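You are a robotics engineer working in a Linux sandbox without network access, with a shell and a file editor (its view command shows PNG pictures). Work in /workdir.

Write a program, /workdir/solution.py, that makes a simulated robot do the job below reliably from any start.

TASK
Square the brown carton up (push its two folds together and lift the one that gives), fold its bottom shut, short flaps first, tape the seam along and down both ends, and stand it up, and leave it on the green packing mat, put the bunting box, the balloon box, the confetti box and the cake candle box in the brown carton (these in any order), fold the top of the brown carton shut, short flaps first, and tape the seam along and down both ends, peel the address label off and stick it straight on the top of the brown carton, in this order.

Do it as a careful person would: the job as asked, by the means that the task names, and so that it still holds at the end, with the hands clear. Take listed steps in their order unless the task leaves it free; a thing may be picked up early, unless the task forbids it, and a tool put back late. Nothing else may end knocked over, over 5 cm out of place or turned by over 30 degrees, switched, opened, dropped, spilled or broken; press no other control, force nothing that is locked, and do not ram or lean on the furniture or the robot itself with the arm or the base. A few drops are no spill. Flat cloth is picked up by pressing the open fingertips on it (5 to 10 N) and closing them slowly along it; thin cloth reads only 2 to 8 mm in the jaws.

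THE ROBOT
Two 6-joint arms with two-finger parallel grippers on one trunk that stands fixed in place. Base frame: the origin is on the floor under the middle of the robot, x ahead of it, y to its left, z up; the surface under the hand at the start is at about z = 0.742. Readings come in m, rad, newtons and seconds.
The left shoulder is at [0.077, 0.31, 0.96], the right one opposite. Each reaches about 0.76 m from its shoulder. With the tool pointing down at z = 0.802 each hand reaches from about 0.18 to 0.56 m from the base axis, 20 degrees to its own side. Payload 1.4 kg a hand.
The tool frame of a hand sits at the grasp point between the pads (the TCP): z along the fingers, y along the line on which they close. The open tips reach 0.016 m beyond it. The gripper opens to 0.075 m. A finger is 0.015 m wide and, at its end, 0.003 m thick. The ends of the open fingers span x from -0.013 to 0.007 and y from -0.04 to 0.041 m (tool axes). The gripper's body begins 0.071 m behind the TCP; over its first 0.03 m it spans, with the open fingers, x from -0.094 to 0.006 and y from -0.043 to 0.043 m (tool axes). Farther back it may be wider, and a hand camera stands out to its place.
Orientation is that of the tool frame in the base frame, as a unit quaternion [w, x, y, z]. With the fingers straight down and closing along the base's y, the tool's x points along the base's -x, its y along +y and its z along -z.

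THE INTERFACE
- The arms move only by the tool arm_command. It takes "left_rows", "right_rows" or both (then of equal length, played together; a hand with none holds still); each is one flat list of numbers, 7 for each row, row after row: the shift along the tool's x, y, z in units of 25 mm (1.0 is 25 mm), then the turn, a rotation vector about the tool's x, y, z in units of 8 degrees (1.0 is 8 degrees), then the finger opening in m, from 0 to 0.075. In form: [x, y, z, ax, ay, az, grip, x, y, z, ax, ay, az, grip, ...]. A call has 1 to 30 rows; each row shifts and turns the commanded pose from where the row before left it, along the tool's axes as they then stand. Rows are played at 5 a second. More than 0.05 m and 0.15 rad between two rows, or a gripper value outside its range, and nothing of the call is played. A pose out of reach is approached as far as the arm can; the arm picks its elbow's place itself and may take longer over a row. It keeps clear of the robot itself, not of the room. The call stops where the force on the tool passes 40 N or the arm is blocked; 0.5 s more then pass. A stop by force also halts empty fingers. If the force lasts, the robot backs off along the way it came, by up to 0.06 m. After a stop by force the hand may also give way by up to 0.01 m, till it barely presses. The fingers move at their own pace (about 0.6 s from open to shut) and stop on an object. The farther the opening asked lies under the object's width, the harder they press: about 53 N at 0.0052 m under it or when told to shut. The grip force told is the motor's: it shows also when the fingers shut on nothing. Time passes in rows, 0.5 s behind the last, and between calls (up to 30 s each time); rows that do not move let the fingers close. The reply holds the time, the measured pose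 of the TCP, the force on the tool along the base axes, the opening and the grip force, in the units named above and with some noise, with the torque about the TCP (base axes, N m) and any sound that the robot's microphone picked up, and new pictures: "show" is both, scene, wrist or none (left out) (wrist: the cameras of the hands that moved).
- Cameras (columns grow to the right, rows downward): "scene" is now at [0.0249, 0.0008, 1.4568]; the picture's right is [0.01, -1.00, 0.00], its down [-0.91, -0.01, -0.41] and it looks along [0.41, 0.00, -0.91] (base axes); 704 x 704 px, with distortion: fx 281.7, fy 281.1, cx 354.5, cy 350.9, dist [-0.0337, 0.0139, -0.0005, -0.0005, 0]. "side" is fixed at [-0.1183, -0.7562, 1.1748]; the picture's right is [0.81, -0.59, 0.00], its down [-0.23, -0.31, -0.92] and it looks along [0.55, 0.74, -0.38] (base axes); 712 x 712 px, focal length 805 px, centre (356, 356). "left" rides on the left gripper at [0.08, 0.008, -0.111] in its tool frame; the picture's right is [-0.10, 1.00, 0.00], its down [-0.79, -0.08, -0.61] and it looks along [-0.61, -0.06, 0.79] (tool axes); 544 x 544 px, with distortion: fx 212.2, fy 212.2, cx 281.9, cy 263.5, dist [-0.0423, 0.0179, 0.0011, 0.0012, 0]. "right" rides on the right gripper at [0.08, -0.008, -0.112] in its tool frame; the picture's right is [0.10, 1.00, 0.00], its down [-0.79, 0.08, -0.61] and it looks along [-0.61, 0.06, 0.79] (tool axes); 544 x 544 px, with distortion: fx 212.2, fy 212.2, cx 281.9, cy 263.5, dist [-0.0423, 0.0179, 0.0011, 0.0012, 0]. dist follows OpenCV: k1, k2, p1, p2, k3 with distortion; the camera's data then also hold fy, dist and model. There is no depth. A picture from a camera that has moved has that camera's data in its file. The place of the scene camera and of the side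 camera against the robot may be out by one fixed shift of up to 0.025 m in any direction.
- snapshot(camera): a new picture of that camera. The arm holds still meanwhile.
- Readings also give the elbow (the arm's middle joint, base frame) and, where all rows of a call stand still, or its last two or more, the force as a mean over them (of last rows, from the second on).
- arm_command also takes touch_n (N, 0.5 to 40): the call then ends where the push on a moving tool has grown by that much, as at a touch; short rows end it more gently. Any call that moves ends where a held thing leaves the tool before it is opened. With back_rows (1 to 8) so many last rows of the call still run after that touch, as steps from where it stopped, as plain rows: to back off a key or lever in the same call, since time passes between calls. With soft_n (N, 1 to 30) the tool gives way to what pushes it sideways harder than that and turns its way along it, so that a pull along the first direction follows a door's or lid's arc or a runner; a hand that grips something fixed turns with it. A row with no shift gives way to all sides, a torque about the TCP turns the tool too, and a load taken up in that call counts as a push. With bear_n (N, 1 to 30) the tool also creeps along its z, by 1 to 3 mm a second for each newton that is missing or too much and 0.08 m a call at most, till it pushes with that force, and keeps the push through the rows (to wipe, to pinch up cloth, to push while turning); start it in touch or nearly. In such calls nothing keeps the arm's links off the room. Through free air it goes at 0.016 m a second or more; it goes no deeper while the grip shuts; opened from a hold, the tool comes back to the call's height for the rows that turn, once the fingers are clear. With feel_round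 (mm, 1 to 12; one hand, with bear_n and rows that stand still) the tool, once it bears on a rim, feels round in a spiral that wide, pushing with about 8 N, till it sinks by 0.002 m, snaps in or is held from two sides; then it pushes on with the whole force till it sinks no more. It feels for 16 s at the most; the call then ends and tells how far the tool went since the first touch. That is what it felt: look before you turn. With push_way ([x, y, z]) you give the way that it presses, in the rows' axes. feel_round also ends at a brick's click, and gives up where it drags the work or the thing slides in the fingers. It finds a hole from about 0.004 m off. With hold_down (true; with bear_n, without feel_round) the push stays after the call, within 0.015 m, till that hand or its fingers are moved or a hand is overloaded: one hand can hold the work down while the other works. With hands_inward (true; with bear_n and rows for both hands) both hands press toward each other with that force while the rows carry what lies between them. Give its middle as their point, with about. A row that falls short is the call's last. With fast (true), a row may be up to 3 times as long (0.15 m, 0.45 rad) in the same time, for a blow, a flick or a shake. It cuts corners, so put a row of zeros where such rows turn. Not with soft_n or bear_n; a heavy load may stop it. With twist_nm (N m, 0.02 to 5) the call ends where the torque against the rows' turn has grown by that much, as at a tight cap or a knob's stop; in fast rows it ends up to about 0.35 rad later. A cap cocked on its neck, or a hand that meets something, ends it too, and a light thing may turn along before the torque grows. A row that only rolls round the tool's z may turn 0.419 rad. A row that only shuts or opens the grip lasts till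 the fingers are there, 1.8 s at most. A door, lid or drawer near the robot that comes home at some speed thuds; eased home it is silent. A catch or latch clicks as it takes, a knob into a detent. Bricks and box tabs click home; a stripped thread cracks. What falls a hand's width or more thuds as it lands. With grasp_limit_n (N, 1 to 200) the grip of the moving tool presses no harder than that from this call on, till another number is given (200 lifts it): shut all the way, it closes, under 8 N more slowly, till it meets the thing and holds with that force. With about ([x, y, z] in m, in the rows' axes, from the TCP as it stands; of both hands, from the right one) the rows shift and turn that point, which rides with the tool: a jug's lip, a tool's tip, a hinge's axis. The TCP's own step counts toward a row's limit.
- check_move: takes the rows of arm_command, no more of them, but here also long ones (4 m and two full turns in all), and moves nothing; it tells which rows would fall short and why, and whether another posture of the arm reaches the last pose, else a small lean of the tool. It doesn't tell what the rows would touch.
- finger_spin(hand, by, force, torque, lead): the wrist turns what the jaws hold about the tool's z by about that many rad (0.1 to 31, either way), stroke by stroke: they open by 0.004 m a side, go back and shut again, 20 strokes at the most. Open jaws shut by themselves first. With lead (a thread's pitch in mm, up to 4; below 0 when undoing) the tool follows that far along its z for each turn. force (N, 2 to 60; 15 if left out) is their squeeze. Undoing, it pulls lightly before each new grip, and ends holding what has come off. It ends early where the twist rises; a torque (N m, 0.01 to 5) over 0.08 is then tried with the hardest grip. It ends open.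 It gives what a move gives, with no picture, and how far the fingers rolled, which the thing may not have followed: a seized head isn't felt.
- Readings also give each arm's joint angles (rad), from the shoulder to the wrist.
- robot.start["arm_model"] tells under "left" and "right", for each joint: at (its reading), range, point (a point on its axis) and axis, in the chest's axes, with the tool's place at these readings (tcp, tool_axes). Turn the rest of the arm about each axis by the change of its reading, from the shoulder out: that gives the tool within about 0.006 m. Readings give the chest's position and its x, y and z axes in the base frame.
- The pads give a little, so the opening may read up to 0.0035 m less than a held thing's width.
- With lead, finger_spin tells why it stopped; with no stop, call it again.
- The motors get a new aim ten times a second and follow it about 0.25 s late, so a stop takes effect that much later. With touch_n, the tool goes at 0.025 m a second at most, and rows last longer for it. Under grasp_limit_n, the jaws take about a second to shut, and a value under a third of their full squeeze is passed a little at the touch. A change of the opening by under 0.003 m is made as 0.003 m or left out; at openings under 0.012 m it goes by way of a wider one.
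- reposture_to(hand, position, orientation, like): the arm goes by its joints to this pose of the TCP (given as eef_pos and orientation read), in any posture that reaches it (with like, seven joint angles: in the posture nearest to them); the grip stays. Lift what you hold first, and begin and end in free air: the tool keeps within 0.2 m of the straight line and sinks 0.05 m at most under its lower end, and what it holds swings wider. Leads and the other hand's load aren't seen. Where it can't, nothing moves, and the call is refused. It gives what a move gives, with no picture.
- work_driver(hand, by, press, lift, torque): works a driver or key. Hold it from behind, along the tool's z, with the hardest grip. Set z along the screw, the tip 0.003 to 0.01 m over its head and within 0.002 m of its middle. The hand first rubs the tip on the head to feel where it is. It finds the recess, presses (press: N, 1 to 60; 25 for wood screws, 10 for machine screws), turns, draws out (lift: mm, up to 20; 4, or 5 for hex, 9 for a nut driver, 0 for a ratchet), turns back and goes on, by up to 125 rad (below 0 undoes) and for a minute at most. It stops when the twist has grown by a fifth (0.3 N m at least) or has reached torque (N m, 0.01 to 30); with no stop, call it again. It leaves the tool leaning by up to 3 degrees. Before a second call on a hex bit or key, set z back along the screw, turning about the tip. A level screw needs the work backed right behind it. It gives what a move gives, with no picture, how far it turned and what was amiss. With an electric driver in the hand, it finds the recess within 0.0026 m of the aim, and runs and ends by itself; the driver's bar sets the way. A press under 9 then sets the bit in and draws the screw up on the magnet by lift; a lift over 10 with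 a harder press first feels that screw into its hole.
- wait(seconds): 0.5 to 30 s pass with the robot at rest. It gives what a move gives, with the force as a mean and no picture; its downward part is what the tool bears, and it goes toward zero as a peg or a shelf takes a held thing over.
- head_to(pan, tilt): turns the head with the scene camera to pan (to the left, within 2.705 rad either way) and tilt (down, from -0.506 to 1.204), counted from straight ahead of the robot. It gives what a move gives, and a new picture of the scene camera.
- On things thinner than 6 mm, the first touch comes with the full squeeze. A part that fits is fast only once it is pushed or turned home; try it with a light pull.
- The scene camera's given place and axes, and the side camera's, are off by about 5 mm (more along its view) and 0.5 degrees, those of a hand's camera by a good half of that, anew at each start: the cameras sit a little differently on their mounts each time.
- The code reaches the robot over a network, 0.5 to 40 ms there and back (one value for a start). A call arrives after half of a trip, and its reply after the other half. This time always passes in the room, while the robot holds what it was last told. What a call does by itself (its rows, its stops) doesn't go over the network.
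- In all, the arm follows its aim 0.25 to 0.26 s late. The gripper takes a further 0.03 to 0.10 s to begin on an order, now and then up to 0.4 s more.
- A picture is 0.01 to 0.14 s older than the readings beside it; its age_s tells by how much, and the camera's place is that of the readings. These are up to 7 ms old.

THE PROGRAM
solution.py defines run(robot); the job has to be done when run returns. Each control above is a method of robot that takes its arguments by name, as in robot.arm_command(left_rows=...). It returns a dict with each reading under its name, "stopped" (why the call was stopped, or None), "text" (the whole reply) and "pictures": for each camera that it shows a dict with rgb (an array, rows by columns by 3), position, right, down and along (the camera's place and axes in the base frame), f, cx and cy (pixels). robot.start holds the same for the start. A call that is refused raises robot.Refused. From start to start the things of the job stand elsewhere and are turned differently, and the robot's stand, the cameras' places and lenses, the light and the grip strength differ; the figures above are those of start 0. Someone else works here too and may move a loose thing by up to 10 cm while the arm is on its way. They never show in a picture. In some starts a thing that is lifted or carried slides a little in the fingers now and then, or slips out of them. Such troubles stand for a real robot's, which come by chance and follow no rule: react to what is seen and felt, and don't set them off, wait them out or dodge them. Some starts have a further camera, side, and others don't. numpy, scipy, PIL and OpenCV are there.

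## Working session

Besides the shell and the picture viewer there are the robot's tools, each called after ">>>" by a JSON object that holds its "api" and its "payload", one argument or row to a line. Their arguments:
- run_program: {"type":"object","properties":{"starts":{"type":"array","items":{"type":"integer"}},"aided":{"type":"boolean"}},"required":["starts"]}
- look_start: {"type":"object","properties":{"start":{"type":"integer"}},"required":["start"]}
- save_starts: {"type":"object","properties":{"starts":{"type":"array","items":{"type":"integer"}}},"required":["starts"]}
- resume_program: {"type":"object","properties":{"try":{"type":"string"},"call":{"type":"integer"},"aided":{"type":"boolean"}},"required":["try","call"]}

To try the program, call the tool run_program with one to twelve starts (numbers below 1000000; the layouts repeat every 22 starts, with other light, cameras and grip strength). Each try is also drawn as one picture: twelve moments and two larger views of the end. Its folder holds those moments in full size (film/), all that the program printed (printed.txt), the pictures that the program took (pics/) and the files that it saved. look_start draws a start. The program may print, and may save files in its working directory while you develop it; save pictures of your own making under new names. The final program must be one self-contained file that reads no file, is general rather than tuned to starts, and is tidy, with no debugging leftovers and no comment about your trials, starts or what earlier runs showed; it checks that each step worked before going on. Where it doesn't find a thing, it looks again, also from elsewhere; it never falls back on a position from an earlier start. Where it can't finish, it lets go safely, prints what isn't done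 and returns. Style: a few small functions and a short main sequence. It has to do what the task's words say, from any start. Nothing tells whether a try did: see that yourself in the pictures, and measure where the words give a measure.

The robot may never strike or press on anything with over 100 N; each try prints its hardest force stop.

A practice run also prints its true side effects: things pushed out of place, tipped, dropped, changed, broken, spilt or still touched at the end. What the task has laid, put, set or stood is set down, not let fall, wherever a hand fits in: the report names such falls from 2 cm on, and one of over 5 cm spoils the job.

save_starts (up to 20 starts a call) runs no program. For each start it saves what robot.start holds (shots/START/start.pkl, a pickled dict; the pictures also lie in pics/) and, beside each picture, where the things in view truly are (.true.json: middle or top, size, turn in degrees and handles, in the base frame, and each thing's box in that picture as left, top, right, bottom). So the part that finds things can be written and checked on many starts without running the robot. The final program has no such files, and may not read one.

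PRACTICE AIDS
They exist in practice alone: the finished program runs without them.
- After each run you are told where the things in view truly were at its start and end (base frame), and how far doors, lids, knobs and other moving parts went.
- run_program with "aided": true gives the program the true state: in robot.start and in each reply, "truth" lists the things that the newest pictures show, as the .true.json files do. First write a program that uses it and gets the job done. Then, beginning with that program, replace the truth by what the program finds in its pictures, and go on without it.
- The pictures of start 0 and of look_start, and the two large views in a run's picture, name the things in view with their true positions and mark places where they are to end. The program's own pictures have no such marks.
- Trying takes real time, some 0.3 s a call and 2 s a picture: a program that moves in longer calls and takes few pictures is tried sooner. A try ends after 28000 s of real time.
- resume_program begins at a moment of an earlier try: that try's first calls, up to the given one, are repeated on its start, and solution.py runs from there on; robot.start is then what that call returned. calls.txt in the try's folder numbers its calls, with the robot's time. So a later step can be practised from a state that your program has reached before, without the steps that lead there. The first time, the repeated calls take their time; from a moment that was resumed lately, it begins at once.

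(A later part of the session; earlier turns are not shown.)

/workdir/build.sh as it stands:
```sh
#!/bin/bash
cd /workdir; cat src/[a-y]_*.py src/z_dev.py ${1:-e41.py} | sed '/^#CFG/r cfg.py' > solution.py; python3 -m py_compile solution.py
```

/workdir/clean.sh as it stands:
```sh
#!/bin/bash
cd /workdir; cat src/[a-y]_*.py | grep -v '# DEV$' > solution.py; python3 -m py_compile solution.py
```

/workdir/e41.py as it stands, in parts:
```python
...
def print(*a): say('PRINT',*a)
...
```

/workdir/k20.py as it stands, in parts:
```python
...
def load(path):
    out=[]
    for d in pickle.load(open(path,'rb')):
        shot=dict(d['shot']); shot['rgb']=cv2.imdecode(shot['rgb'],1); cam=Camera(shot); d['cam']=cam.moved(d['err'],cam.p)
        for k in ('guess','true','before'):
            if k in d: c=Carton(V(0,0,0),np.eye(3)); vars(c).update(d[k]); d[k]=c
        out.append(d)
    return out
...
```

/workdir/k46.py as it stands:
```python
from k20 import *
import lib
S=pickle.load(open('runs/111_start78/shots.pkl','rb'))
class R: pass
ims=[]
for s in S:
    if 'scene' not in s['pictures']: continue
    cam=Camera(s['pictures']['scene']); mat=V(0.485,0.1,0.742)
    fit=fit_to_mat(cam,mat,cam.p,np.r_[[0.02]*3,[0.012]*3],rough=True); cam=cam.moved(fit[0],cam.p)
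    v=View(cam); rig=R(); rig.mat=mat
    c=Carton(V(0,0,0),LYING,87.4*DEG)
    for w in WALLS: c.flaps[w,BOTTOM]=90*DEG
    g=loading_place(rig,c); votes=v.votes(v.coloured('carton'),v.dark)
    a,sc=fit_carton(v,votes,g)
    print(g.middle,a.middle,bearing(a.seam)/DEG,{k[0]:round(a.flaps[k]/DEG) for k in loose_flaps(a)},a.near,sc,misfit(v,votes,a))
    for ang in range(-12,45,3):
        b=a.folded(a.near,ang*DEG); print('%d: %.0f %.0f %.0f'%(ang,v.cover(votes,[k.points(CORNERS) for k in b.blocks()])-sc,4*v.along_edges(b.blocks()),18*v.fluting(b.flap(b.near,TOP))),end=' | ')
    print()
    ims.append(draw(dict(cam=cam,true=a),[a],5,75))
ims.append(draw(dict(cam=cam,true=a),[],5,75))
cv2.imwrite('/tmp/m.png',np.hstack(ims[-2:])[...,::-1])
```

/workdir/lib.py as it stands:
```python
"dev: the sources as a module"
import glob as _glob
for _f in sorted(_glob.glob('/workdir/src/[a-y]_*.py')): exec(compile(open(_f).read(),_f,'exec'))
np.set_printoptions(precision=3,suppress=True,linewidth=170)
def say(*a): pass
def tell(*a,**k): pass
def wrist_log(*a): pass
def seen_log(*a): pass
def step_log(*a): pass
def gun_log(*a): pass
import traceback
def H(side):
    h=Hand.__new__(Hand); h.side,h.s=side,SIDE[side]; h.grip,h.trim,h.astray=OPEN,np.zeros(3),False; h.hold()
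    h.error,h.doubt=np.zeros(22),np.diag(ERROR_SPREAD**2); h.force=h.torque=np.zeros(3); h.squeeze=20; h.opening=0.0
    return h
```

```bash
cd /workdir && cat src/g_handle.py src/h_square.py src/m_job.py
```

```text
# ---------------------------------------------------------------- handling the carton by a flap

def turning(carton, goal, angle, height):
    """The steps by which the carton is lifted, turned by angle about its length and set down like goal."""
    rest = rotvec(goal.R @ (rot(carton.seam * angle) @ carton.R).T)
    last = min(height, goal.middle[2] + 0.025)
    return [carton, *[carton.placed(V(*(carton.middle + (goal.middle - carton.middle) * t)[:2], np.interp(t, (0.7, 1), (height, last))),
                                    rot(rest * t) @ rot(carton.seam * angle * t) @ carton.R)
                      for t in np.linspace(0, 1, int(abs(angle) / 0.39) + 4)], goal]


def take_flap(rig, steps, name, end, hands, grips, dip=0.0):
    """Pinch a long flap so that the hand can go through the steps; grips offers where along it, how far out and how slanting.

    With dip, the hand comes turned ahead by that much about the crease."""
    first, flaps = steps[0], [step.flap(name, end) for step in steps]
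    crease, out, inward = first.on_flap(name, end)

    def ways(hand):
        for (along, radius, swing), side in product(grips(hand), (1, -1)):
            z = -out * np.cos(swing * DEG) - hand.s * first.seam * np.sin(swing * DEG)
            p, R = crease + out * radius + first.seam * along, frame(z, cross(inward, z) * side)
            poses = [(flap.p + flap.R @ flaps[0].R.T @ (p - flaps[0].p), flap.R @ flaps[0].R.T @ R, 0.0) for flap in flaps]
            poses[0], opening = (p, rot(cross(inward, out) * dip) @ R, 0.0), min(0.03 + 0.04 * dip, OPEN)
            yield [backed(poses[0], 0.05, opening), backed(poses[0], 0, opening), *poses, backed(poses[-1], 0.045, 0.03)]

    hand, path = choose_hand(ways, list(rig.things.values()), hands)
    park(rig, rig.other(hand), first)
    rig.travel(hand, path[0], first.blocks())
    confirm(rig, first)
    rig.move({hand: path[1:2]}, speed=0.1)
    if not 0.001 < rig.grip(hand, 0.0, grasp_limit_n=35) < 0.0055:
        miss_log(rig, hand, path)  # DEV
        raise Failed("the fingers missed the flap")
    say('   pinch', hand.side, name, end, '%.4f' % hand.opening)  # DEV
    return hand, path[2:]


def lead(rig, hand, path):
    """Go through the path with the pinched flap, and let go."""
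    rig.move({hand: path[:-1]}, speed=0.08, turn=0.4, rest=1)
    rig.grip(hand, 0.03)
    rig.move({hand: path[-1:]}, speed=0.1)


def take_near_flap(rig, steps, hands):
    """Pinch the near flap from above, or from its end where it leans in."""
    carton = steps[0]
    ends = (70, 85) if carton.flaps[carton.near, carton.upper] > 12 * DEG else ()
    return take_flap(rig, steps, carton.near, carton.upper, hands,
                     lambda hand: [(hand.s * 0.05, 0.058, swing) for swing in (45, 35, 55)]
                     + [(hand.s * (LONG / 2 - 0.02), 0.056, swing) for swing in ends])


def slide(rig, carton, goal):
    """Draw the standing carton to goal by its near flap."""
    lead(rig, *take_near_flap(rig, turning(carton, goal, 0, carton.middle[2] + 0.003), rig.hands))
    return goal


def hold_down(rig, carton, spots, poses):
    """Press the left fingertips on the shut carton, at one of these spots from its top's middle, clear of the right hand in these poses.

    Returns the path by which to let go."""
    presses = [tips(carton.top + spot + 0.003 * Z, lean(yaw, pitch)) for spot, pitch, yaw in product(spots, (45, 50, 55), (-30, -15, -45))]
    above, press, firmly = choose(rig.left, [[raised(press, 0.04), press, pushing(press, -18 * Z)] for press in presses], (),
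                                  [np.vstack(bodies(rig.right, poses))])
    rig.travel(rig.left, above, carton.blocks())
    rig.move({rig.left: [press, firmly]}, speed=0.06, rest=1)
    return [press, above]


# ---------------------------------------------------------------- squaring the carton up

def raise_flap(rig, carton):
    """Slip a fingertip between the two layers and bend the upper flap up, to bare the lower one."""
    v = carton.R[:, 1]
    yaw, things = bearing(v) / DEG, list(rig.things.values())

    def lift(R):
        arc = [pushing(low_tip(carton.spot(0.085, -0.0365 - FLAP * np.cos(a), 0.003 + FLAP * np.sin(a)), R, OPEN),
                       5 * (np.cos(a) * Z + np.sin(a) * v) * (a > 0)) for a in np.linspace(0, 60, 7) * DEG]
        return [low_tip(carton.spot(0.085, along, 0.003), R, OPEN) for along in (-0.137, -0.12)] + arc

    def plan(hand, holder):
        path = choose(hand, [lift(lean(yaw - hand.s * turn, pitch, camera * hand.s)) for camera in (90, -90) for pitch in (38, 32, 45)
                             for turn in (10, 0, 20, -10, 30, -20, 40, 50, 60, 70)], things, enough=0.02)
        holds = [[tips(carton.spot(0.09 - holder.s * 0.055, -0.02, 0.01), R)]
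                 for R in leanings(holder, carton.middle, turns=(20, 40, 60, 0, 80), pitches=(60, 50, 45))]
        return hand, path, holder, choose(holder, [way * len(path) for way in holds], things, bodies(hand, path), enough=0.015)[0]

    hands = rig.hands[::-1] if yaw > -15 else rig.hands
    try:
        hand, path, holder, hold = plan(*hands)
    except Failed:
        hand, path, holder, hold = plan(*hands[::-1])
    rig.travel(holder, raised(hold, 0.03), carton.blocks())
    rig.travel(hand, raised(path[0], 0.03), carton.blocks())
    confirm(rig, carton)
    rig.move({holder: [hold, pushing(hold, -16 * Z)], hand: [raised(path[0], 0.008)]}, speed=0.08)
    for height in (0, 0.0016, -0.0016, 0.0032):
        rig.settle({hand: raised(path[0], height)}, within=0.0007)
        rig.move({hand: [raised(path[1], height)]}, speed=0.03, rest=1)
        if hand.force @ v > -7:
            break
    else:
        raise Failed("the fingertip finds no gap under the flap")
    rig.move({hand: [raised(pose, height) for pose in path[2:]]}, speed=0.07, rest=1)
    rig.move({hand: [(path[-1][0] - 0.04 * v + 0.02 * Z, *path[-1][1:3])], holder: [hold, raised(hold, 0.06)]}, speed=0.1)
    return carton.but(flaps={**carton.flaps, ("back", BOTTOM): -32 * DEG})


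def shift(rig, carton, goal):
    """Draw the lying carton over the mat, by its raised flap, to lie like goal."""
    along, flap = np.clip((carton.middle - carton.wall("back").p) @ carton.seam, -0.05, 0.05), ("back", BOTTOM)
    bent = {**carton.flaps, flap: min(carton.flaps[flap], -42 * DEG)}
    steps = turning(carton.but(flaps=bent), goal.but(flaps=bent), 0, carton.middle[2] + 0.012)
    grips = [(along, 0.056, swing) for swing in (0, 20, -20, 40, -40, 60, -60)]
    lead(rig, *take_flap(rig, [carton, *steps[1:]], *flap, rig.hands, lambda hand: grips, carton.flaps[flap] - bent[flap]))
    return goal


def upend(rig, carton, goal):
    """Stand the lying carton up like goal, by the upper one of the flaps that point toward the robot."""
    name, steps = carton.facing(Z), turning(carton, goal, 90 * DEG, rig.mat[2] + 0.17)
    dip = max(0.0, carton.flaps[name, goal.upper] + 28 * DEG)
    lead(rig, *take_flap(rig, steps[:1] + steps[1 + int(dip / 0.2):], name, goal.upper, rig.hands,
                         lambda hand: [(hand.s * (LONG / 2 - 0.02), 0.045, swing) for swing in (80, 65, 95, 50) if dip < 0.15]
                         + [(hand.s * along, 0.058, swing) for along in (0.03, 0) for swing in (45, 55, 35)], dip))
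    return goal


def fold_walls(rig, carton, angle):
    """Hold the lower layer down, push the free fold toward the other and lift it along its arc up to angle."""
    left, right = rig.hands
    (u, v, _), things = carton.R.T, list(rig.things.values())
    flat = carton.skew < 20 * DEG
    pins = [tips(carton.spot(0.074 if flat else -0.035, -0.098, 0.001), lean(bearing(v) / DEG - turn, pitch, 90))
            for pitch in (38, 41, 44) for turn in ((15, 10, 20) if flat else (5, 15, 25))]
    ways = [[backed(pin, 0.055), *[(pin[0] - 0.032 * v + 0.014 * Z, *pin[1:])] * (not flat), raised(pin, 0.005), pin] for pin in pins]
    before, *way_in = choose(left, ways, things, enough=0.015)
    pin = way_in[-1]

    def on_wall(a, R, off=0.0):
        along, out = u * np.cos(a) + Z * np.sin(a), u * np.sin(a) - Z * np.cos(a)
        return tips(carton.spot(LONG / 2, 0, 0) + along * 0.135 + out * (0.006 + off), R)

    def arc(R):
        angles = np.linspace(max(carton.skew, 8 * DEG), angle, 12)
        if flat:
            start = [tips(carton.spot(0.275, 0, -0.0005), R), pushing(tips(carton.spot(0.249, 0, -0.0005), R), -4 * u)]
        else:
            start = [(on_wall(carton.skew, R, 0.01)[0] + distance * u, R, 0.0) for distance in (0.04, 0)]
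        return start + [pushing(on_wall(a, R), 3.5 * (Z * np.cos(a) - u * np.sin(a))) for a in angles]

    path = choose(right, [arc(rot(Z * turn * DEG) @ frame(-Z * np.sin(pitch * DEG) - u * np.cos(pitch * DEG), -v))
                          for pitch in ((50, 45) if flat else (35, 40)) for turn in (0, -20, -40)], things, bodies(left, [pin]))
    rig.travel(right, raised(path[0], 0.02), carton.blocks())
    rig.travel(left, before, carton.blocks())
    rig.move({left: [*way_in, pushing(pin, -15 * Z + 3 * v)]}, speed=0.08)
    rig.settle({right: path[0]})
    rig.move({right: path[1:]}, speed=0.07, rest=1)
    tell(rig, 'folded')  # DEV
    back = np.linspace(angle, max(angle - 72 * DEG, 15 * DEG), 7)
    rig.move({right: [on_wall(a, path[0][1]) for a in back] + [(on_wall(back[-1], path[0][1])[0] + 0.05 * u, path[0][1])]}, speed=0.1)
    rig.move({left: [*way_in[::-1], before]}, speed=0.1)
    return carton.but(skew=angle - 57 * DEG)


def squeeze(rig, steps, spot):
    """Take the carton through the steps between two fingertips that press on its end walls, at this spot from its middle."""
    carton, things = steps[0], list(rig.things.values())

    def pressing(hand, share, turn, pitch):
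        way = []
        for step in steps:
            inward = -hand.s * step.seam
            p = step.middle + step.R @ carton.R.T @ spot - inward * (LONG / 2 + BOARD + 0.002)
            z = lean(bearing(inward) / DEG + np.clip(hand.s * turn + share * (90 - bearing(step.seam) / DEG), -45, 45), pitch)[:, 2]
            way.append(pushing(tips(p, frame(z, hand.s * unit(cross(z, inward)) - 0.5 * inward)), 17 * inward + 0.5 * Z))
        return [(way[0][0] - 0.03 * unit(way[0][3]), *way[0][1:3]), *way, (way[-1][0] - 0.03 * unit(way[-1][3]), *way[-1][1:3])]

    def along(first, last, **options):
        rig.move({hand: path[first:last] for hand, path in paths.items()}, speed=0.05, **options)
        if max(hand.force @ unit(path[last - 1][3]) for hand, path in paths.items()) > -6:
            raise Failed("the carton isn't between the hands")

    paths = {hand: choose(hand, [pressing(hand, *way) for way in product((0, 0.5, 1), (22, 28, 16), (25, 32, 45))], things)
             for hand in rig.hands}
    for hand in rig.hands:
        rig.travel(hand, paths[hand][0], carton.blocks())
    rig.settle({hand: path[0] for hand, path in paths.items()}, within=0.002)
    confirm(rig, carton)
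    rig.move({hand: [path[1][:3]] for hand, path in paths.items()}, speed=0.05)
    along(1, 2, rest=1)
    tell(rig, 'squeezed')  # DEV
    along(2, 3, rest=3)
    tell(rig, 'hanging')  # DEV
    along(3, len(steps) + 1, rest=1)
    tell(rig, 'down')  # DEV
    rig.move({hand: [path[-2][:3], path[-1]] for hand, path in paths.items()}, speed=0.05)
    return steps[-1]


def carry(rig, carton, goal):
    """Move the shut carton to stand like goal."""
    return squeeze(rig, turning(carton, goal, 0, carton.middle[2] + 0.003), 0.015 * Z)


def lay_over(rig, carton, goal):
    """Lay the carton, which stands on its open flaps, on its far wall like goal.

    Held near its upper near edge, it hangs aslant, and comes down on that wall."""
    edge = goal.flap(goal.facing(-Z), TOP)
    edge = edge.p + edge.R[:, 1] * FLAP / 2
    steps = [goal.placed(edge + rot(-a * goal.seam) @ (goal.middle - edge) + lift * Z, rot(-a * goal.seam) @ goal.R)
             for a, lift in zip(V(40, 40, 30, 20, 10, 0) * DEG, (0.015, 0, 0, 0, 0, 0))]
    return squeeze(rig, [carton, *steps], 0.048 * cross(Z, carton.seam) + 0.027 * Z)


# ---------------------------------------------------------------- the job
# Each stage looks at the carton as last seen, does the one step that is due and returns the carton as it should then be.
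# When nothing is left to do, it returns None.

def gun_rest(rig):
    """Where the gun lies between its uses, so that the right hand can take it for taping."""
    return lying_gun(V(np.clip(rig.mat[0] - 0.025, 0.47, 0.53), min(-0.38, rig.mat[1] - 0.33), 0), -85 * DEG)


def gun_at(rig, goal, within, turn):
    gun = thing(rig, "gun")
    return gun.roll == 0 and np.linalg.norm(gun.p - goal.p) < within and abs(wrap(gun.yaw - goal.yaw)) < turn


def thing(rig, name):
    """Where this thing lies; if that isn't known, the head looks round for it."""
    views = other_views(rig)
    while name not in rig.things:
        view = next(views, None)
        if view is None:
            raise Failed(f"the {name} doesn't show")
        follow_things(rig, view)
    return rig.things[name]


def hand_for(rig, name):
    return rig.left if thing(rig, name).p[1] > rig.mat[1] else rig.right


def make_room(rig, carton):
    """Move the boxes out of the way of the carton and the gun."""
    low, high = min(rig.mat[1] - 0.31, -0.26), max(rig.mat[1] + 0.25, 0.24)
    reserved = [Block(V(0.5, (low + high) / 2, TABLE_TOP), np.eye(3), V(0.4, (high - low) / 2, 0.04)), gun_rest(rig)]
    if rig.troubled:
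        gun = thing(rig, "gun")
        reserved.append(Block(gun.p + gun.R @ (HANDLE - 0.025 * X), gun.R, V(0.045, 0.032, 0.03)))
    for name in sorted(set(BOXES) - set(rig.stowed), key=lambda name: -abs(thing(rig, name).p[1])):
        if not lies_well(rig, hand_for(rig, name), name, rig.things[name], reserved):
            return set_aside(rig, carton, hand_for(rig, name), name, reserved)
    return None


def square_up(rig, carton):
    """Bare the lower layer, bring the carton to where both hands reach it, and fold its walls past square so that they stay."""
    if carton.skew > 68 * DEG:
        return None
    if carton.flaps["back", BOTTOM] > (-26 if rig.troubled and carton.skew < 20 * DEG else -15) * DEG:
        return raise_flap(rig, carton)
    y, angle = (0.075, 88 * DEG) if carton.skew < 23 * DEG else (-0.02, 143 * DEG)
    goal = carton.but(p=V(np.clip(rig.mat[0] - 0.04, 0.48, 0.52), rig.mat[1] + y, carton.p[2]), R=LYING)
    if carton.like(goal, 0.012, 4 * DEG):
        return fold_walls(rig, carton, angle)
    turn = rotvec(LYING @ carton.R.T)
    return shift(rig, carton, goal if np.linalg.norm(turn) < 55 * DEG else goal.placed(goal.middle, rot(turn / 2) @ carton.R))


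def closing_place(rig, carton, end):
    """The carton standing with this end up, where both hands and the gun reach all round it."""
    if end == BOTTOM:
        x = np.clip(rig.mat[0] - 0.11, 0.465, 0.475)
        middle = V(x, -0.055 - (x - 0.465), MAT_TOP + TALL / 2 + FLAP)
    else:
        x = np.clip(rig.mat[0] - 0.052, 0.46, 0.495)
        middle = V(x, np.clip(rig.mat[1] - 0.092, -0.05, 0.008 - 1.3 * max(x - 0.47, 0)), MAT_TOP + (TALL + BOARD) / 2)
    R = standing(105 * DEG, BOTTOM) if end == BOTTOM else rot(15 * DEG * Z) @ rot(np.pi * Y) @ standing(90 * DEG, BOTTOM)
    return carton.but(skew=90 * DEG).placed(middle, R).but(skew=carton.skew)


def splayed(carton):
    return max(carton.flaps[name, carton.upper] for name in (carton.near, carton.far)) < -4 * DEG


def seal(rig, carton, end):
    """Shut the long flaps and run one more strip over them."""
    carton = fold_long(rig, carton)
    park(rig, rig.right, carton)
    rig.strips[end], rig.whole_strip = rig.strips[end] + 1, False
    return tape(rig, see(rig, carton, carton), AIMS[(rig.strips[end] - 1) % len(AIMS)])


def close(rig, carton, end):
    """Fold this end shut, short flaps first, and tape it."""
    if carton.shut(end) and (rig.whole_strip or rig.strips[end] >= len(AIMS)) and shows_tape(head_view(rig), carton):
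        return None
    if rig.troubled % 2 and (moved := make_room(rig, carton)):
        return moved
    if not gun_at(rig, gun_rest(rig), 0.02, 8 * DEG):
        return move_gun(rig, carton, gun_rest(rig))
    goal = closing_place(rig, carton, end)
    if abs(carton.R[2, 1]) < 0.5:
        return upend(rig, carton, goal)
    if carton.shut(end):
        if not carton.like(goal, 0.018):
            return carry(rig, carton, goal)
        return seal(rig, carton.sprung(), end)
    if rig.troubled and carton.flaps[carton.facing(carton.seam), end] < 15 * DEG and not splayed(carton):
        return spread(rig, carton)
    if not carton.like(goal, 0.007 if rig.troubled else 0.018):
        return slide(rig, carton, goal)
    right, left = carton.facing(-carton.seam), carton.facing(carton.seam)
    for name, least, fold in ((right, 50, fold_right), (left, 50, fold_left), (carton.near, 25, tuck)):
        if carton.flaps[name, end] < least * DEG:
            return fold(rig, carton)
    return seal(rig, carton, end)


def loading_place(rig, carton):
    """The carton standing with its top up, where both hands reach into it."""
    middle = V(np.clip(rig.mat[0] - 0.07, 0.445, 0.472), 0, MAT_TOP + (TALL + BOARD) / 2)
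    return carton.placed(middle, rot(np.pi * Y) @ standing(90 * DEG, BOTTOM))


def stand_up(rig, carton):
    """Turn the carton over in two quarter turns."""
    if carton.R[2, 1] > 0.5:
        return None
    if carton.R[2, 1] > -0.5:
        return upend(rig, carton, loading_place(rig, carton))
    middle = V(*closing_place(rig, carton, BOTTOM).middle[:2] + (0.042, 0.03), MAT_TOP + WIDE / 2 + BOARD)
    return lay_over(rig, carton, carton.placed(middle, rot(np.pi / 2 * Y) @ standing(90 * DEG, BOTTOM)))


def fill(rig, carton):
    """Each hand lays its two boxes in the carton's other half, the first in the far row."""
    for name in set(BOXES) & set(rig.things):
        if (abs((rig.things[name].p - carton.middle) @ carton.R) < V(LONG, TALL, WIDE) / 2 + 0.012).all():
            count_in(rig, carton, name, rig.things[name])
    waiting = [name for name in BOXES if name not in rig.stowed]
    if not waiting:
        return None
    if not carton.like(loading_place(rig, carton), 0.007 if rig.troubled else 0.015, 5 * DEG):
        return slide(rig, carton, loading_place(rig, carton))
    if not rig.stowed and not splayed(carton):
        return spread(rig, carton)
    hand = hand_for(rig, waiting[0])
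    if rig.troubled and (moved := make_room(rig, carton)):
        return moved
    return stow(rig, carton, hand, waiting[0], 1 if len(waiting) % 2 == 0 else -1)


def label(rig, carton):
    """Move the label from the feeder onto the carton's top."""
    if not carton.like(closing_place(rig, carton, TOP), 0.02, 8 * DEG):
        return carry(rig, carton, closing_place(rig, carton, TOP))
    view, waiting = head_view(rig), label_on(thing(rig, "feeder"))
    if shows_label(view, label_spot(carton)):
        return None
    if not shows_label(view, waiting):
        raise Failed("the label doesn't show")
    return put_label(rig, carton, waiting)


def put_gun_back(rig, carton):
    return None if gun_at(rig, rig.gun_home, 0.02, 10 * DEG) else move_gun(rig, carton, rig.gun_home)


STAGES = {"making room": (make_room, 12),
          "squaring the carton up": (square_up, 18),
          "closing and taping its bottom": (lambda rig, carton: close(rig, carton, BOTTOM), 34),
          "standing it up on the mat": (stand_up, 8),
          "putting the boxes in": (fill, 20),
          "closing and taping its top": (lambda rig, carton: close(rig, carton, TOP), 32),
          "sticking the label on": (label, 8),
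          "putting the gun back": (put_gun_back, 10)}


def work(rig, stage, steps):
    """Do the stage step by step, looking after each what has come of it."""
    for _ in range(steps):
        step_log(rig, stage)  # DEV
        before = rig.carton
        try:
            expected, rig.troubled = stage(rig, before), 0
        except Failed as trouble:
            print(f"{trouble}: looking again")
            say('!! trouble', trouble, [f.name for f in traceback.extract_tb(trouble.__traceback__)][1:])  # DEV
            expected, rig.troubled = rig.carton, rig.troubled + 1
            withdraw(rig, expected)
        if expected is None:
            return
        for hand in rig.hands:
            park(rig, hand, expected)
        see(rig, expected, before)
    raise Failed("too many tries")


def run(robot):
    rig, undone = Rig(robot), list(STAGES)
    try:
        survey(rig)
        while undone:
            work(rig, *STAGES[undone[0]])
            del undone[0]
    except Failed as trouble:
        print(f"Stopped, because {trouble}. Not done: {'; '.join(undone)}.")
        if rig.carton:
            withdraw(rig, rig.carton)
```

```bash
cd /workdir && sed -n 220,330p src/z_dev.py; cat e41.py; cat cfg.py; cat src/e_carton.py
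```

```text
RESUME=[]; UNTIL=99; STEPS=999
#CFG
SEES=[]; WRIST=[]; _print=print
def print(*a): say('PRINT',*a)
def errs(a,b):
    k=loose_flaps(b)
    return 'd %s yaw %.1f skew %.1f flaps %s'%(((a.middle-b.middle)*1000).round().astype(int),rotvec(a.R@b.R.T)[2]/DEG,(a.skew-b.skew)/DEG,[round((a.flaps[f]-b.flaps[f])/DEG) for f in k])
def pack(shot): return {**shot,'rgb':cv2.imencode('.png',shot['rgb'])[1]}
def seen_log(rig,view,votes,guess,before,fit):
    shot=rig.reply['pictures']['scene']; T=dict(rig.robot.now); m=misfit(view,votes,fit)
    if not T:
        if rig.side: rig.call('snapshot',camera='side')
        say('[%d] fit'%rig.robot.n,fit.middle,'%.0f'%(bearing(fit.seam)/DEG),'skew %.0f'%(fit.skew/DEG),[round(fit.flaps[f]/DEG) for f in loose_flaps(fit)],'misfit %.3f'%m,'| guess',errs(guess,fit)); return
    true=flatten(true_carton(rig,fit,('side',) if rig.side else (),'',T)); true=true.but(p=true.p+rig.off)
    SEES.append(dict(stage=rig.stage,n=rig.robot.n,shot=pack(shot),err=rig.head_error,balls=np.vstack([h.body(h.pose) for h in rig.hands]),guess=vars(guess),true=vars(true),before=vars(before or guess),
        drawings=rig.drawings,mat=rig.mat,things={k:(b.p,b.R,b.half) for k,b in rig.things.items()},T=T,off=rig.off))
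    say('     guess',errs(guess,true),'| fit',errs(fit,true),'misfit %.3f'%m)
def wrist_log(rig,hand,name,shares):
    t=rig.robot.now.get('red tape gun' if name=='gun' else name); b=rig.things[name]
    say('   wrist',name,'%.2f best %.2f at %d open %.3f'%(shares[6],max(shares),2*(np.argmax(shares)-6),hand.grip),t and ((t['centre']+rig.off-b.p)@b.R*1000).round())
def gun_log(rig,c,aside):
    if not rig.robot.truth: return
    rig.call('snapshot',camera='scene'); T=dict(rig.robot.now)
    if rig.side: rig.call('snapshot',camera='side'); T.update(rig.robot.now)
    t=T.get('red tape gun'); k=rig.robot.truth['brown carton']
    if not t: return
    aw=level(k['yaw']*DEG+np.pi/2)[:2]; aw*=np.sign(aw[0]); mid=V(*k['centre'][:2]); mid=mid+0.07675*aw*np.sign((c.middle[:2]-mid)@aw)
    a,b=(t['centre'][:2]-mid)@aw,(t['handles'][0][:2]-mid)@aw; x=(roller_of(rig.right)-c.top)@cross(c.seam,Z)
    say('   gun: aim %.0f read %.0f true centre %.0f handle %.0f roller~%.0f f %.0f'%(aside*1000,x*1000,a*1000,b*1000,(a+1.4*(a-b))*1000,rig.right.force[2]+4))
def step_log(rig,stage):
    global STEPS
    rig.count+=1; checkpoint(rig,'%02d'%rig.count,k=rig.k); STEPS-=1
    if STEPS<0: raise KeyboardInterrupt
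def spy(name):
    f=globals()[name]
    def g(rig,*a,**k):
        say('>',name,*[x for x in a if isinstance(x,str)]); rig.stage=name; return f(rig,*a,**k)
    globals()[name]=g
for n in 'drag set_aside raise_flap shift fold_walls move_gun upend slide spread fold_right fold_left tuck fold_long tape lay_over stow put_label'.split(): spy(n)
def experiment(robot):
    if RESUME and robot.start['clock']>0:
        def clock(path):
            d,f=os.path.split(path); n=Unpacker(open(path,'rb')).load()['n']; return [float(l.split()[1]) for l in open(d+'/calls.txt') if l.split()[0]==str(n)][0]
        path=min(RESUME,key=lambda p:abs(clock(p)-robot.start['clock'])); say('resume',path)
        rig,st=restore(robot,path)
        vars(rig).setdefault('heard',set()); vars(rig).setdefault('peels',0); vars(rig).setdefault('strips',{BOTTOM:0,TOP:0}); vars(rig).setdefault('whole_strip',True)
        if 'also_brown' in vars(rig): rig.drawings=on_board(head_view(rig).cam,cv2.erode(vars(rig).pop('also_brown').astype(np.uint8),np.ones((3,3)))>0,rig.things['board'])
        k0=st['k']; rig.count-=1
    else:
        rig=fresh(robot); rig.side='side' in robot.start['pictures']; survey(rig); k0=0; T=rig.robot.truth; rig.off=np.zeros(3); rig.count=-1
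        if T: rig.off=(rig.mat-T['green packing mat']['top'])*(1,1,0); say('frame off',rig.off,'side',rig.side)
    try:
        for rig.k,(what,(stage,n)) in list(enumerate(STAGES.items()))[k0:UNTIL]: work(rig,stage,n)
        say('DONE'); _print('DONE')
    finally: pickle.dump(SEES,open('sees.pkl','wb'))
RESUME=[]


# ---------------------------------------------------------------- the carton

LONG, WIDE, TALL, BOARD, FLAP = 0.21, 0.15, 0.101, 0.0035, 0.076
WALLS = ("front", "right", "back", "left")
BOTTOM, TOP = -1, 1
LYING = np.column_stack([-Y, X, Z])


class Carton:
    """The carton: the middle of its front wall's inside, its axes (along, bottom to top, front to back) and its folds."""

    def __init__(self, p, R, skew=2 * DEG, flaps=None):
        self.p, self.R, self.skew = np.asarray(p, float), R, skew
        self.flaps = flaps or {(wall, end): 0.0 for wall in WALLS for end in (BOTTOM, TOP)}

    def but(self, **changes):
        other = copy.copy(self)
        other.flaps = dict(self.flaps)
        vars(other).update(changes)
        return other

    def spot(self, u, v, w):
        return self.p + self.R @ V(u, v, w)

    @property
    def middle(self):
        return self.spot(WIDE / 2 * np.cos(self.skew), 0, WIDE / 2 * np.sin(self.skew))

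    @property
    def top(self):
        return self.middle + (TALL + BOARD) / 2 * Z

    def placed(self, middle, R):
        return self.but(p=middle - R @ self.R.T @ (self.middle - self.p), R=R)

    def wall(self, name):
        """The wall as a block: its x runs round the carton, its z points inward."""
        side, k = WIDE * V(np.cos(self.skew), 0, np.sin(self.skew)), WALLS.index(name)
        corners = [-X * LONG / 2, X * LONG / 2, X * LONG / 2 + side, -X * LONG / 2 + side]
        a, b = corners[k], corners[(k + 1) % 4]
        along = unit(b - a)
        inward = cross(along, Y)
        return Block(self.spot(*((a + b) / 2 - inward * BOARD / 2)), self.R @ np.column_stack([along, Y, inward]),
                     V(np.linalg.norm(b - a) / 2, TALL / 2 - BOARD * (k % 2), BOARD / 2))

    def facing(self, way):
        return min(WALLS, key=lambda name: self.wall(name).R[:, 2] @ way)

    @property
    def seam(self):
        """The way along the carton that leads to the robot's left."""
        return self.R[:, 0] * np.sign(self.R[1, 0])

    @property
    def near(self):
        return self.facing(cross(Z, self.seam))

    @property
    def far(self):
        return self.facing(cross(self.seam, Z))

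    def folded(self, name, angle):
        return self.but(flaps={**self.flaps, (name, self.upper): angle})

    def shut(self, end):
        return min(self.flaps[wall, end] for wall in WALLS) > 78 * DEG

    def sprung(self):
        """The carton as it stands if the long flaps that were shut on top of it spring up."""
        if abs(self.R[2, 1]) < 0.5 or not self.shut(self.upper):
            return self
        return self.folded(self.near, 45 * DEG).folded(self.far, 45 * DEG)

    @property
    def rigid(self):
        """Whether shut flaps at one end keep it square."""
        return self.shut(BOTTOM) or self.shut(TOP)

    def like(self, other, within, turn=6 * DEG):
        return np.linalg.norm((self.p - other.p)[:2]) < within and np.linalg.norm(rotvec(self.R @ other.R.T)) < turn

    @property
    def upper(self):
        return TOP if self.R[2, 1] > 0 else BOTTOM

    def on_flap(self, name, end, angle=None):
        """The middle of the flap's crease, the way to its free edge, and the way that it folds."""
        wall, angle = self.wall(name), self.flaps[name, end] if angle is None else angle
        out, inward = wall.R[:, 1] * end, wall.R[:, 2]
        return (wall.p + out * wall.half[1], out * np.cos(angle) + inward * np.sin(angle),
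                inward * np.cos(angle) - out * np.sin(angle))

    def flap(self, name, end):
        crease, out, inward = self.on_flap(name, end)
        return Block(crease + out * FLAP / 2, np.column_stack([cross(out, inward), out, inward]),
                     V(self.wall(name).half[0] - 0.003, FLAP / 2, BOARD / 2))

    def blocks(self):
        return [self.wall(name) for name in WALLS] + [self.flap(*key) for key in self.flaps]
```

```bash
cd /workdir && sed -n 1,110p runs/108_start82/log.txt | cut -c1-220; ls runs | tail -50; ls runs/*/sees.pkl | wc -l
```

```text
   chi 2.7
   chi 6.2
   chi 4.1
   chi 3.2
   chi 0.5
   chi 120.3
   chi 3.6
   chi 1.7
   chi 11.7
   chi 7.0
frame off [0.007 0.002 0.   ] side True
== cp 00 call 27
> set_aside confetti box
   wrist confetti box 0.82 best 0.82 at 0 open 0.075 [-1. -1. -0.]
   refind confetti box False (np.float64(0.9150579565737882), array([ 0.403, -0.673,  0.757]))
[42] C [0.479, -0.101, 0.744] y-97.0 t0
     guess d [3 0 0] yaw -0.2 skew 0.0 flaps [0] | fit d [0 1 0] yaw -1.0 skew 0.0 flaps [-5] misfit 0.005
== cp 01 call 42
> set_aside balloon box
   choose right 0.004 [ 0.082  0.03  -0.996] [-0.937 -0.337 -0.087] blk8/ball0@0 0.004, blk7/ball0@0 0.005, blk12/ball0@0 0.008
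   chi 10.1
   wrist balloon box 0.93 best 0.95 at 2 open 0.075 [-1.  2.  0.]
   refind balloon box False (np.float64(0.9071547622247911), array([ 0.381, -0.474,  0.758]))
[57] C [0.479, -0.101, 0.744] y-97.0 t0 rwall=2
     guess d [0 1 0] yaw -0.9 skew 0.0 flaps [-5] | fit d [0 1 0] yaw -0.8 skew 0.0 flaps [-4] misfit 0.004
== cp 02 call 57
> set_aside cake candle box
   chi 3.4
   wrist cake candle box 0.94 best 0.94 at 0 open 0.075 [-1. -1.  2.]
   [64] stop: stopped in row 3 (left hand): the held thing left the tool; the commanded pose is now the measured one
PRINT a move was stopped: looking again
!! trouble a move was stopped ['make_room', 'g', 'set_aside', 'take_box', 'move', 'move', 'play', 'play']
   refind cake candle box False (np.float64(0.9415512559898994), array([0.482, 0.133, 0.751]))
[71] C [0.479, -0.101, 0.744] y-97.0 t0 rwall=2
     guess d [0 1 0] yaw -0.8 skew 0.0 flaps [-4] | fit d [1 1 0] yaw -0.8 skew 0.0 flaps [-4] misfit 0.004
== cp 03 call 71
> set_aside cake candle box
   chi 1.8
   wrist cake candle box 0.93 best 0.93 at 0 open 0.075 [-0. -2.  2.]
   refind cake candle box False (np.float64(0.8853899235734956), array([0.521, 0.3  , 0.751]))
[86] C [0.479, -0.101, 0.744] y-97.0 t0 rwall=2
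     guess d [1 1 0] yaw -0.8 skew 0.0 flaps [-4] | fit d [0 1 0] yaw -0.8 skew 0.0 flaps [-4] misfit 0.003
== cp 04 call 86
== cp 05 call 86
> raise_flap
   confirm 0.002
   [93] stop: stopped in row 4 (right hand): the force on the tool passed its limit at 41 N (the readings are from after the stop); the commanded pose is now the me
PRINT a move was stopped: looking again
!! trouble a move was stopped ['square_up', 'g', 'raise_flap', 'move', 'move', 'play', 'play']
[103] C [0.481, -0.102, 0.744] y-97.0 t0 rwall=2
     guess d [-1  2  0] yaw -0.8 skew 0.0 flaps [-4] | fit d [0 0 0] yaw -0.7 skew 0.0 flaps [-4] misfit 0.002
== cp 06 call 103
> raise_flap
   confirm 0.001
[122] C [0.481, -0.102, 0.744] y-97.0 t0 bB=-33 rwall=2
     guess d [0 0 0] yaw -1.1 skew 0.0 flaps [1] | fit d [3 0 0] yaw -0.1 skew 0.0 flaps [2] misfit 0.004
== cp 07 call 122
> shift
   confirm 0.004
   pinch right back -1 0.0029
[132] C [0.472, -0.028, 0.744] y-91.0 t0 bB=-33
     guess d [3 3 0] yaw 1.1 skew 0.0 flaps [2] | fit d [2 0 0] yaw 0.2 skew 0.0 flaps [2] misfit 0.006
== cp 08 call 132
> fold_walls
[141] folded L [ 0.369 -0.09   0.753] [-5.  0. 18.] R [ 0.479 -0.148  0.892] [-0. -1. -2.] C [0.471, -0.023, 0.744] y-89.0 t0 bB=-33 rwall=87
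[147] C [0.471, -0.023, 0.744] y-89.0 t0 bB=-33
     guess d [ 2 -4  0] yaw -1.1 skew 1.3 flaps [2] | fit d [ 1  1 -1] yaw 0.2 skew 0.0 flaps [-1] misfit 0.003
== cp 09 call 147
> shift
   confirm 0.003
   pinch right back -1 0.0029
[157] C [0.465, -0.119, 0.744] y-89.0 t0 bB=-33 rwall=30
     guess d [ 8 -1 -1] yaw -0.7 skew -0.4 flaps [-1] | fit d [ 2  0 -3] yaw 0.1 skew -2.1 flaps [0] misfit 0.003
== cp 10 call 157
> fold_walls
[165] folded L [ 0.364 -0.078  0.755] [-2.  2. 16.] R [ 0.475 -0.13   0.852] [ -1. -13.  15.] C [0.476, -0.106, 0.744] y-87.0 t0 bB=-33 fT=1 rwall=135
[171] C [0.476, -0.106, 0.744] y-86.0 t0 bB=-33 rwall=79
     guess d [-9 -3  1] yaw -2.6 skew 7.2 flaps [0] | fit d [ 0 -1  0] yaw -0.4 skew 0.9 flaps [0] misfit 0.007
== cp 11 call 171
== cp 12 call 171
> move_gun
   wrist gun 0.66 best 0.90 at -4 open 0.050 [-1.  0.  0.]
[188] C [0.476, -0.106, 0.744] y-86.0 t0 bB=-33 rwall=79
     guess d [ 0 -1  0] yaw -0.4 skew 0.9 flaps [0] | fit d [ 1 -1  0] yaw -0.2 skew 0.7 flaps [1] misfit 0.006
== cp 13 call 188
> upend
   choose right -1.975 [ 0.093  0.991 -0.091] [-0.847  0.127  0.516] reach@12 -1.975, J4@10 -1.884
   confirm 0.005
   pinch left back -1 0.0029
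[199] C [0.391, -0.071, 0.868] y-73.0 t90
     guess d [-7 -3  0] yaw -2.3 skew 3.8 flaps [2, -2, -5, 0] | fit d [4 0 0] yaw 0.0 skew 0.0 flaps [0, 0, 0, 0] misfit 0.007
== cp 14 call 199
> fold_right
   confirm 0.003
   pinch left front -1 0.0028
   choose right -0.003 [ 0.18   0.799 -0.574] [-0.126 -0.559 -0.819] blk7/ball12@10 -0.003
[218] C [0.392, -0.058, 0.868] y-67.0 t90
     guess d [  4 -22   0] yaw -5.0 skew -1.9 flaps [1, 2, 8, 32] | fit d [3 0 0] yaw 0.0 skew 0.0 flaps [0, 0, 0, 0] misfit 0.093
[221] C [0.392, -0.058, 0.868] y-67.0 t90
     guess d [  9 -18   0] yaw -0.8 skew -14.1 flaps [-3, 71, 0, -35] | fit d [-2  4  0] yaw -0.0 skew 0.0 flaps [0, 0, 0, 0] misfit 0.006
== cp 15 call 221
> slide
   choose right -1.134 [-0.228  0.526 -0.819] [-0.318  0.755  0.574] J4@0 -1.134
   confirm 0.006
   pinch left front -1 0.0028
[231] C [0.387, -0.077, 0.868] y-74.0 t90 rB=1
     guess d [-5 10  1] yaw -1.8 skew 9.8 flaps [0, -2, -1, -2] | fit d [-2  4  1] yaw -0.4 skew 0.0 flaps [0, -2, 0, 0] misfit 0.006
== cp 16 call 231
> fold_right
   confirm 0.004
103_start50
103_start56
104_start58
104_start59
104_start60
104_start61
104_start62
104_start63
104_start64
104_start66
104_start67
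104_start68
104_start69
104_start70
105_start52
105_start69
106_start0
106_start1
106_start11
106_start15
106_start16
106_start18
106_start19
106_start20
106_start3
106_start4
106_start8
106_start9
107_start71
107_start72
107_start73
107_start74
107_start75
107_start76
107_start77
107_start78
107_start79
107_start80
107_start81
107_start82
108_start71
108_start74
108_start75
108_start77
108_start78
108_start81
108_start82
109_start78
110_start78
111_start78
102
```

```bash
cd /workdir && python3 - <<'E'
from k20 import *
import collections
st=collections.OrderedDict()
for f in sorted(glob.glob('runs/*/sees.pkl')):
    try: D=pickle.load(open(f,'rb'))
    except Exception as e: continue
    r=f.split('/')[1][:3]
    for d in D:
        if 'T' not in d: continue
        R=d['true']['R']
        if abs(R[2,1])>0.5:
            st.setdefault(r,[]).append(sum('now' in t and 'flap' in n for n,t in d['T'].items()))
for r,v in st.items(): print(r,len(v),np.mean(v).round(2),collections.Counter(v))
D=pickle.load(open('runs/108_start82/sees.pkl','rb'))
for d in D[8:16]: print(d['n'],d['stage'],{n:t.get('now') for n,t in d['T'].items() if 'carton' in n})
E
```

```text
072 41 0.59 Counter({0: 37, 6: 4})
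075 2 3.0 Counter({6: 1, 0: 1})
078 1 0.0 Counter({0: 1})
079 2 5.5 Counter({6: 1, 5: 1})
080 2 5.5 Counter({6: 1, 5: 1})
082 2 3.0 Counter({6: 1, 0: 1})
084 2 3.0 Counter({6: 1, 0: 1})
085 144 0.5 Counter({0: 123, 3: 8, 1: 5, 7: 3, 6: 3, 2: 2})
086 14 0.0 Counter({0: 14})
087 20 2.65 Counter({0: 10, 5: 7, 6: 3})
088 238 0.74 Counter({0: 200, 6: 14, 7: 6, 1: 5, 4: 5, 2: 5, 5: 3})
089 3 0.0 Counter({0: 3})
090 273 0.57 Counter({0: 245, 6: 20, 7: 4, 1: 3, 5: 1})
091 1 0.0 Counter({0: 1})
093 1 0.0 Counter({0: 1})
094 1 0.0 Counter({0: 1})
095 1 0.0 Counter({0: 1})
096 1 0.0 Counter({0: 1})
098 1 0.0 Counter({0: 1})
099 194 0.66 Counter({0: 170, 6: 13, 7: 5, 1: 3, 4: 2, 5: 1})
103 291 0.34 Counter({0: 256, 1: 19, 6: 11, 2: 4, 7: 1})
108 153 0.58 Counter({0: 135, 6: 11, 1: 4, 7: 2, 5: 1})
157 shift {'brown carton': None, 'brown carton inside': None, 'brown carton back bottom flap': -33.0, 'brown carton right bottom flap': 0.2, 'brown carton right wall': 30.1, 'brown carton back wall': 149.9}
171 fold_walls {'brown carton': None, 'brown carton inside': None, 'brown carton right bottom flap': 0.2, 'brown carton back bottom flap': -32.7, 'brown carton right wall': 78.8}
188 move_gun {'brown carton': None, 'brown carton inside': None, 'brown carton right bottom flap': 0.2, 'brown carton back bottom flap': -32.7, 'brown carton right wall': 78.8}
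199 upend {'brown carton': None, 'brown carton inside': None}
218 fold_right {'brown carton': None, 'brown carton inside': None}
221 fold_right {'brown carton': None, 'brown carton inside': None}
231 slide {'brown carton': None, 'brown carton inside': None, 'brown carton right bottom flap': 1.4}
250 fold_right {'brown carton': None, 'brown carton inside': None}
```

```bash
cd /workdir && ./build.sh e41.py >/dev/null 2>&1; cat lib.py; python3 k46.py; ./clean.sh
```

```text
"dev: the sources as a module"
import glob as _glob
for _f in sorted(_glob.glob('/workdir/src/[a-y]_*.py')): exec(compile(open(_f).read(),_f,'exec'))
np.set_printoptions(precision=3,suppress=True,linewidth=170)
def say(*a): pass
def tell(*a,**k): pass
def wrist_log(*a): pass
def seen_log(*a): pass
def step_log(*a): pass
def gun_log(*a): pass
import traceback
def H(side):
    h=Hand.__new__(Hand); h.side,h.s=side,SIDE[side]; h.grip,h.trim,h.astray=OPEN,np.zeros(3),False; h.hold()
    h.error,h.doubt=np.zeros(22),np.diag(ERROR_SPREAD**2); h.force=h.torque=np.zeros(3); h.squeeze=20; h.opening=0.0
    return h
[0.445 0.    0.794] [ 0.455 -0.005  0.794] 89.74851788237865 {'front': 2, 'right': 2, 'back': 20, 'left': 2} back 9605.43469950559 0.010097489
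-12: -1868 1336 103 | -9: -1866 1405 105 | -6: -1864 1544 95 | -3: -1864 1550 103 | 0: -1864 1533 175 | 3: -1864 1460 223 | 6: -1864 1428 219 | 9: -1864 1420 222 | 12: -1864 1431 211 | 15: -1864 1526 204 | 18: -1864 1648 207 | 21: -1864 1631 246 | 24: -1864 1475 243 | 27: -1864 1384 243 | 30: -1864 1418 240 | 33: -1864 1423 237 | 36: -1864 1410 234 | 39: -1864 1397 230 | 42: -1864 1383 228 | 
[0.445 0.    0.794] [ 0.455 -0.004  0.794] 89.60498181191569 {'front': 2, 'right': 2, 'back': 20, 'left': 2} back 9614.23755869014 0.009496122
-12: -1856 1314 93 | -9: -1853 1396 100 | -6: -1852 1525 96 | -3: -1852 1533 87 | 0: -1852 1521 173 | 3: -1852 1441 212 | 6: -1852 1401 210 | 9: -1852 1396 191 | 12: -1852 1405 207 | 15: -1852 1488 212 | 18: -1852 1621 234 | 21: -1852 1616 239 | 24: -1852 1464 234 | 27: -1852 1364 218 | 30: -1852 1384 220 | 33: -1852 1396 208 | 36: -1852 1391 194 | 39: -1852 1383 186 | 42: -1852 1369 186 | 
[0.445 0.    0.794] [ 0.455 -0.004  0.794] 89.55579570067859 {'front': 2, 'right': 2, 'back': 20, 'left': 2} back 9589.154886862358 0.011067006
-12: -1856 1302 104 | -9: -1853 1373 109 | -6: -1852 1521 96 | -3: -1852 1529 93 | 0: -1852 1512 166 | 3: -1852 1441 216 | 6: -1852 1404 225 | 9: -1852 1390 196 | 12: -1852 1396 204 | 15: -1852 1490 220 | 18: -1852 1615 226 | 21: -1852 1611 246 | 24: -1852 1468 240 | 27: -1852 1373 247 | 30: -1852 1398 227 | 33: -1852 1409 211 | 36: -1852 1396 217 | 39: -1852 1381 218 | 42: -1852 1365 221 | 
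[0.445 0.    0.794] [ 0.454 -0.005  0.794] 89.66603855189459 {'front': 2, 'right': 2, 'back': 20, 'left': 2} back 9620.693281846286 0.011409831
-12: -1879 1336 84 | -9: -1877 1400 99 | -6: -1877 1548 117 | -3: -1876 1562 96 | 0: -1876 1548 175 | 3: -1876 1495 222 | 6: -1876 1436 220 | 9: -1876 1416 207 | 12: -1876 1428 198 | 15: -1876 1524 204 | 18: -1876 1647 224 | 21: -1876 1649 242 | 24: -1876 1513 249 | 27: -1876 1407 230 | 30: -1876 1425 224 | 33: -1876 1441 223 | 36: -1876 1437 214 | 39: -1876 1428 216 | 42: -1876 1416 210 | 
```

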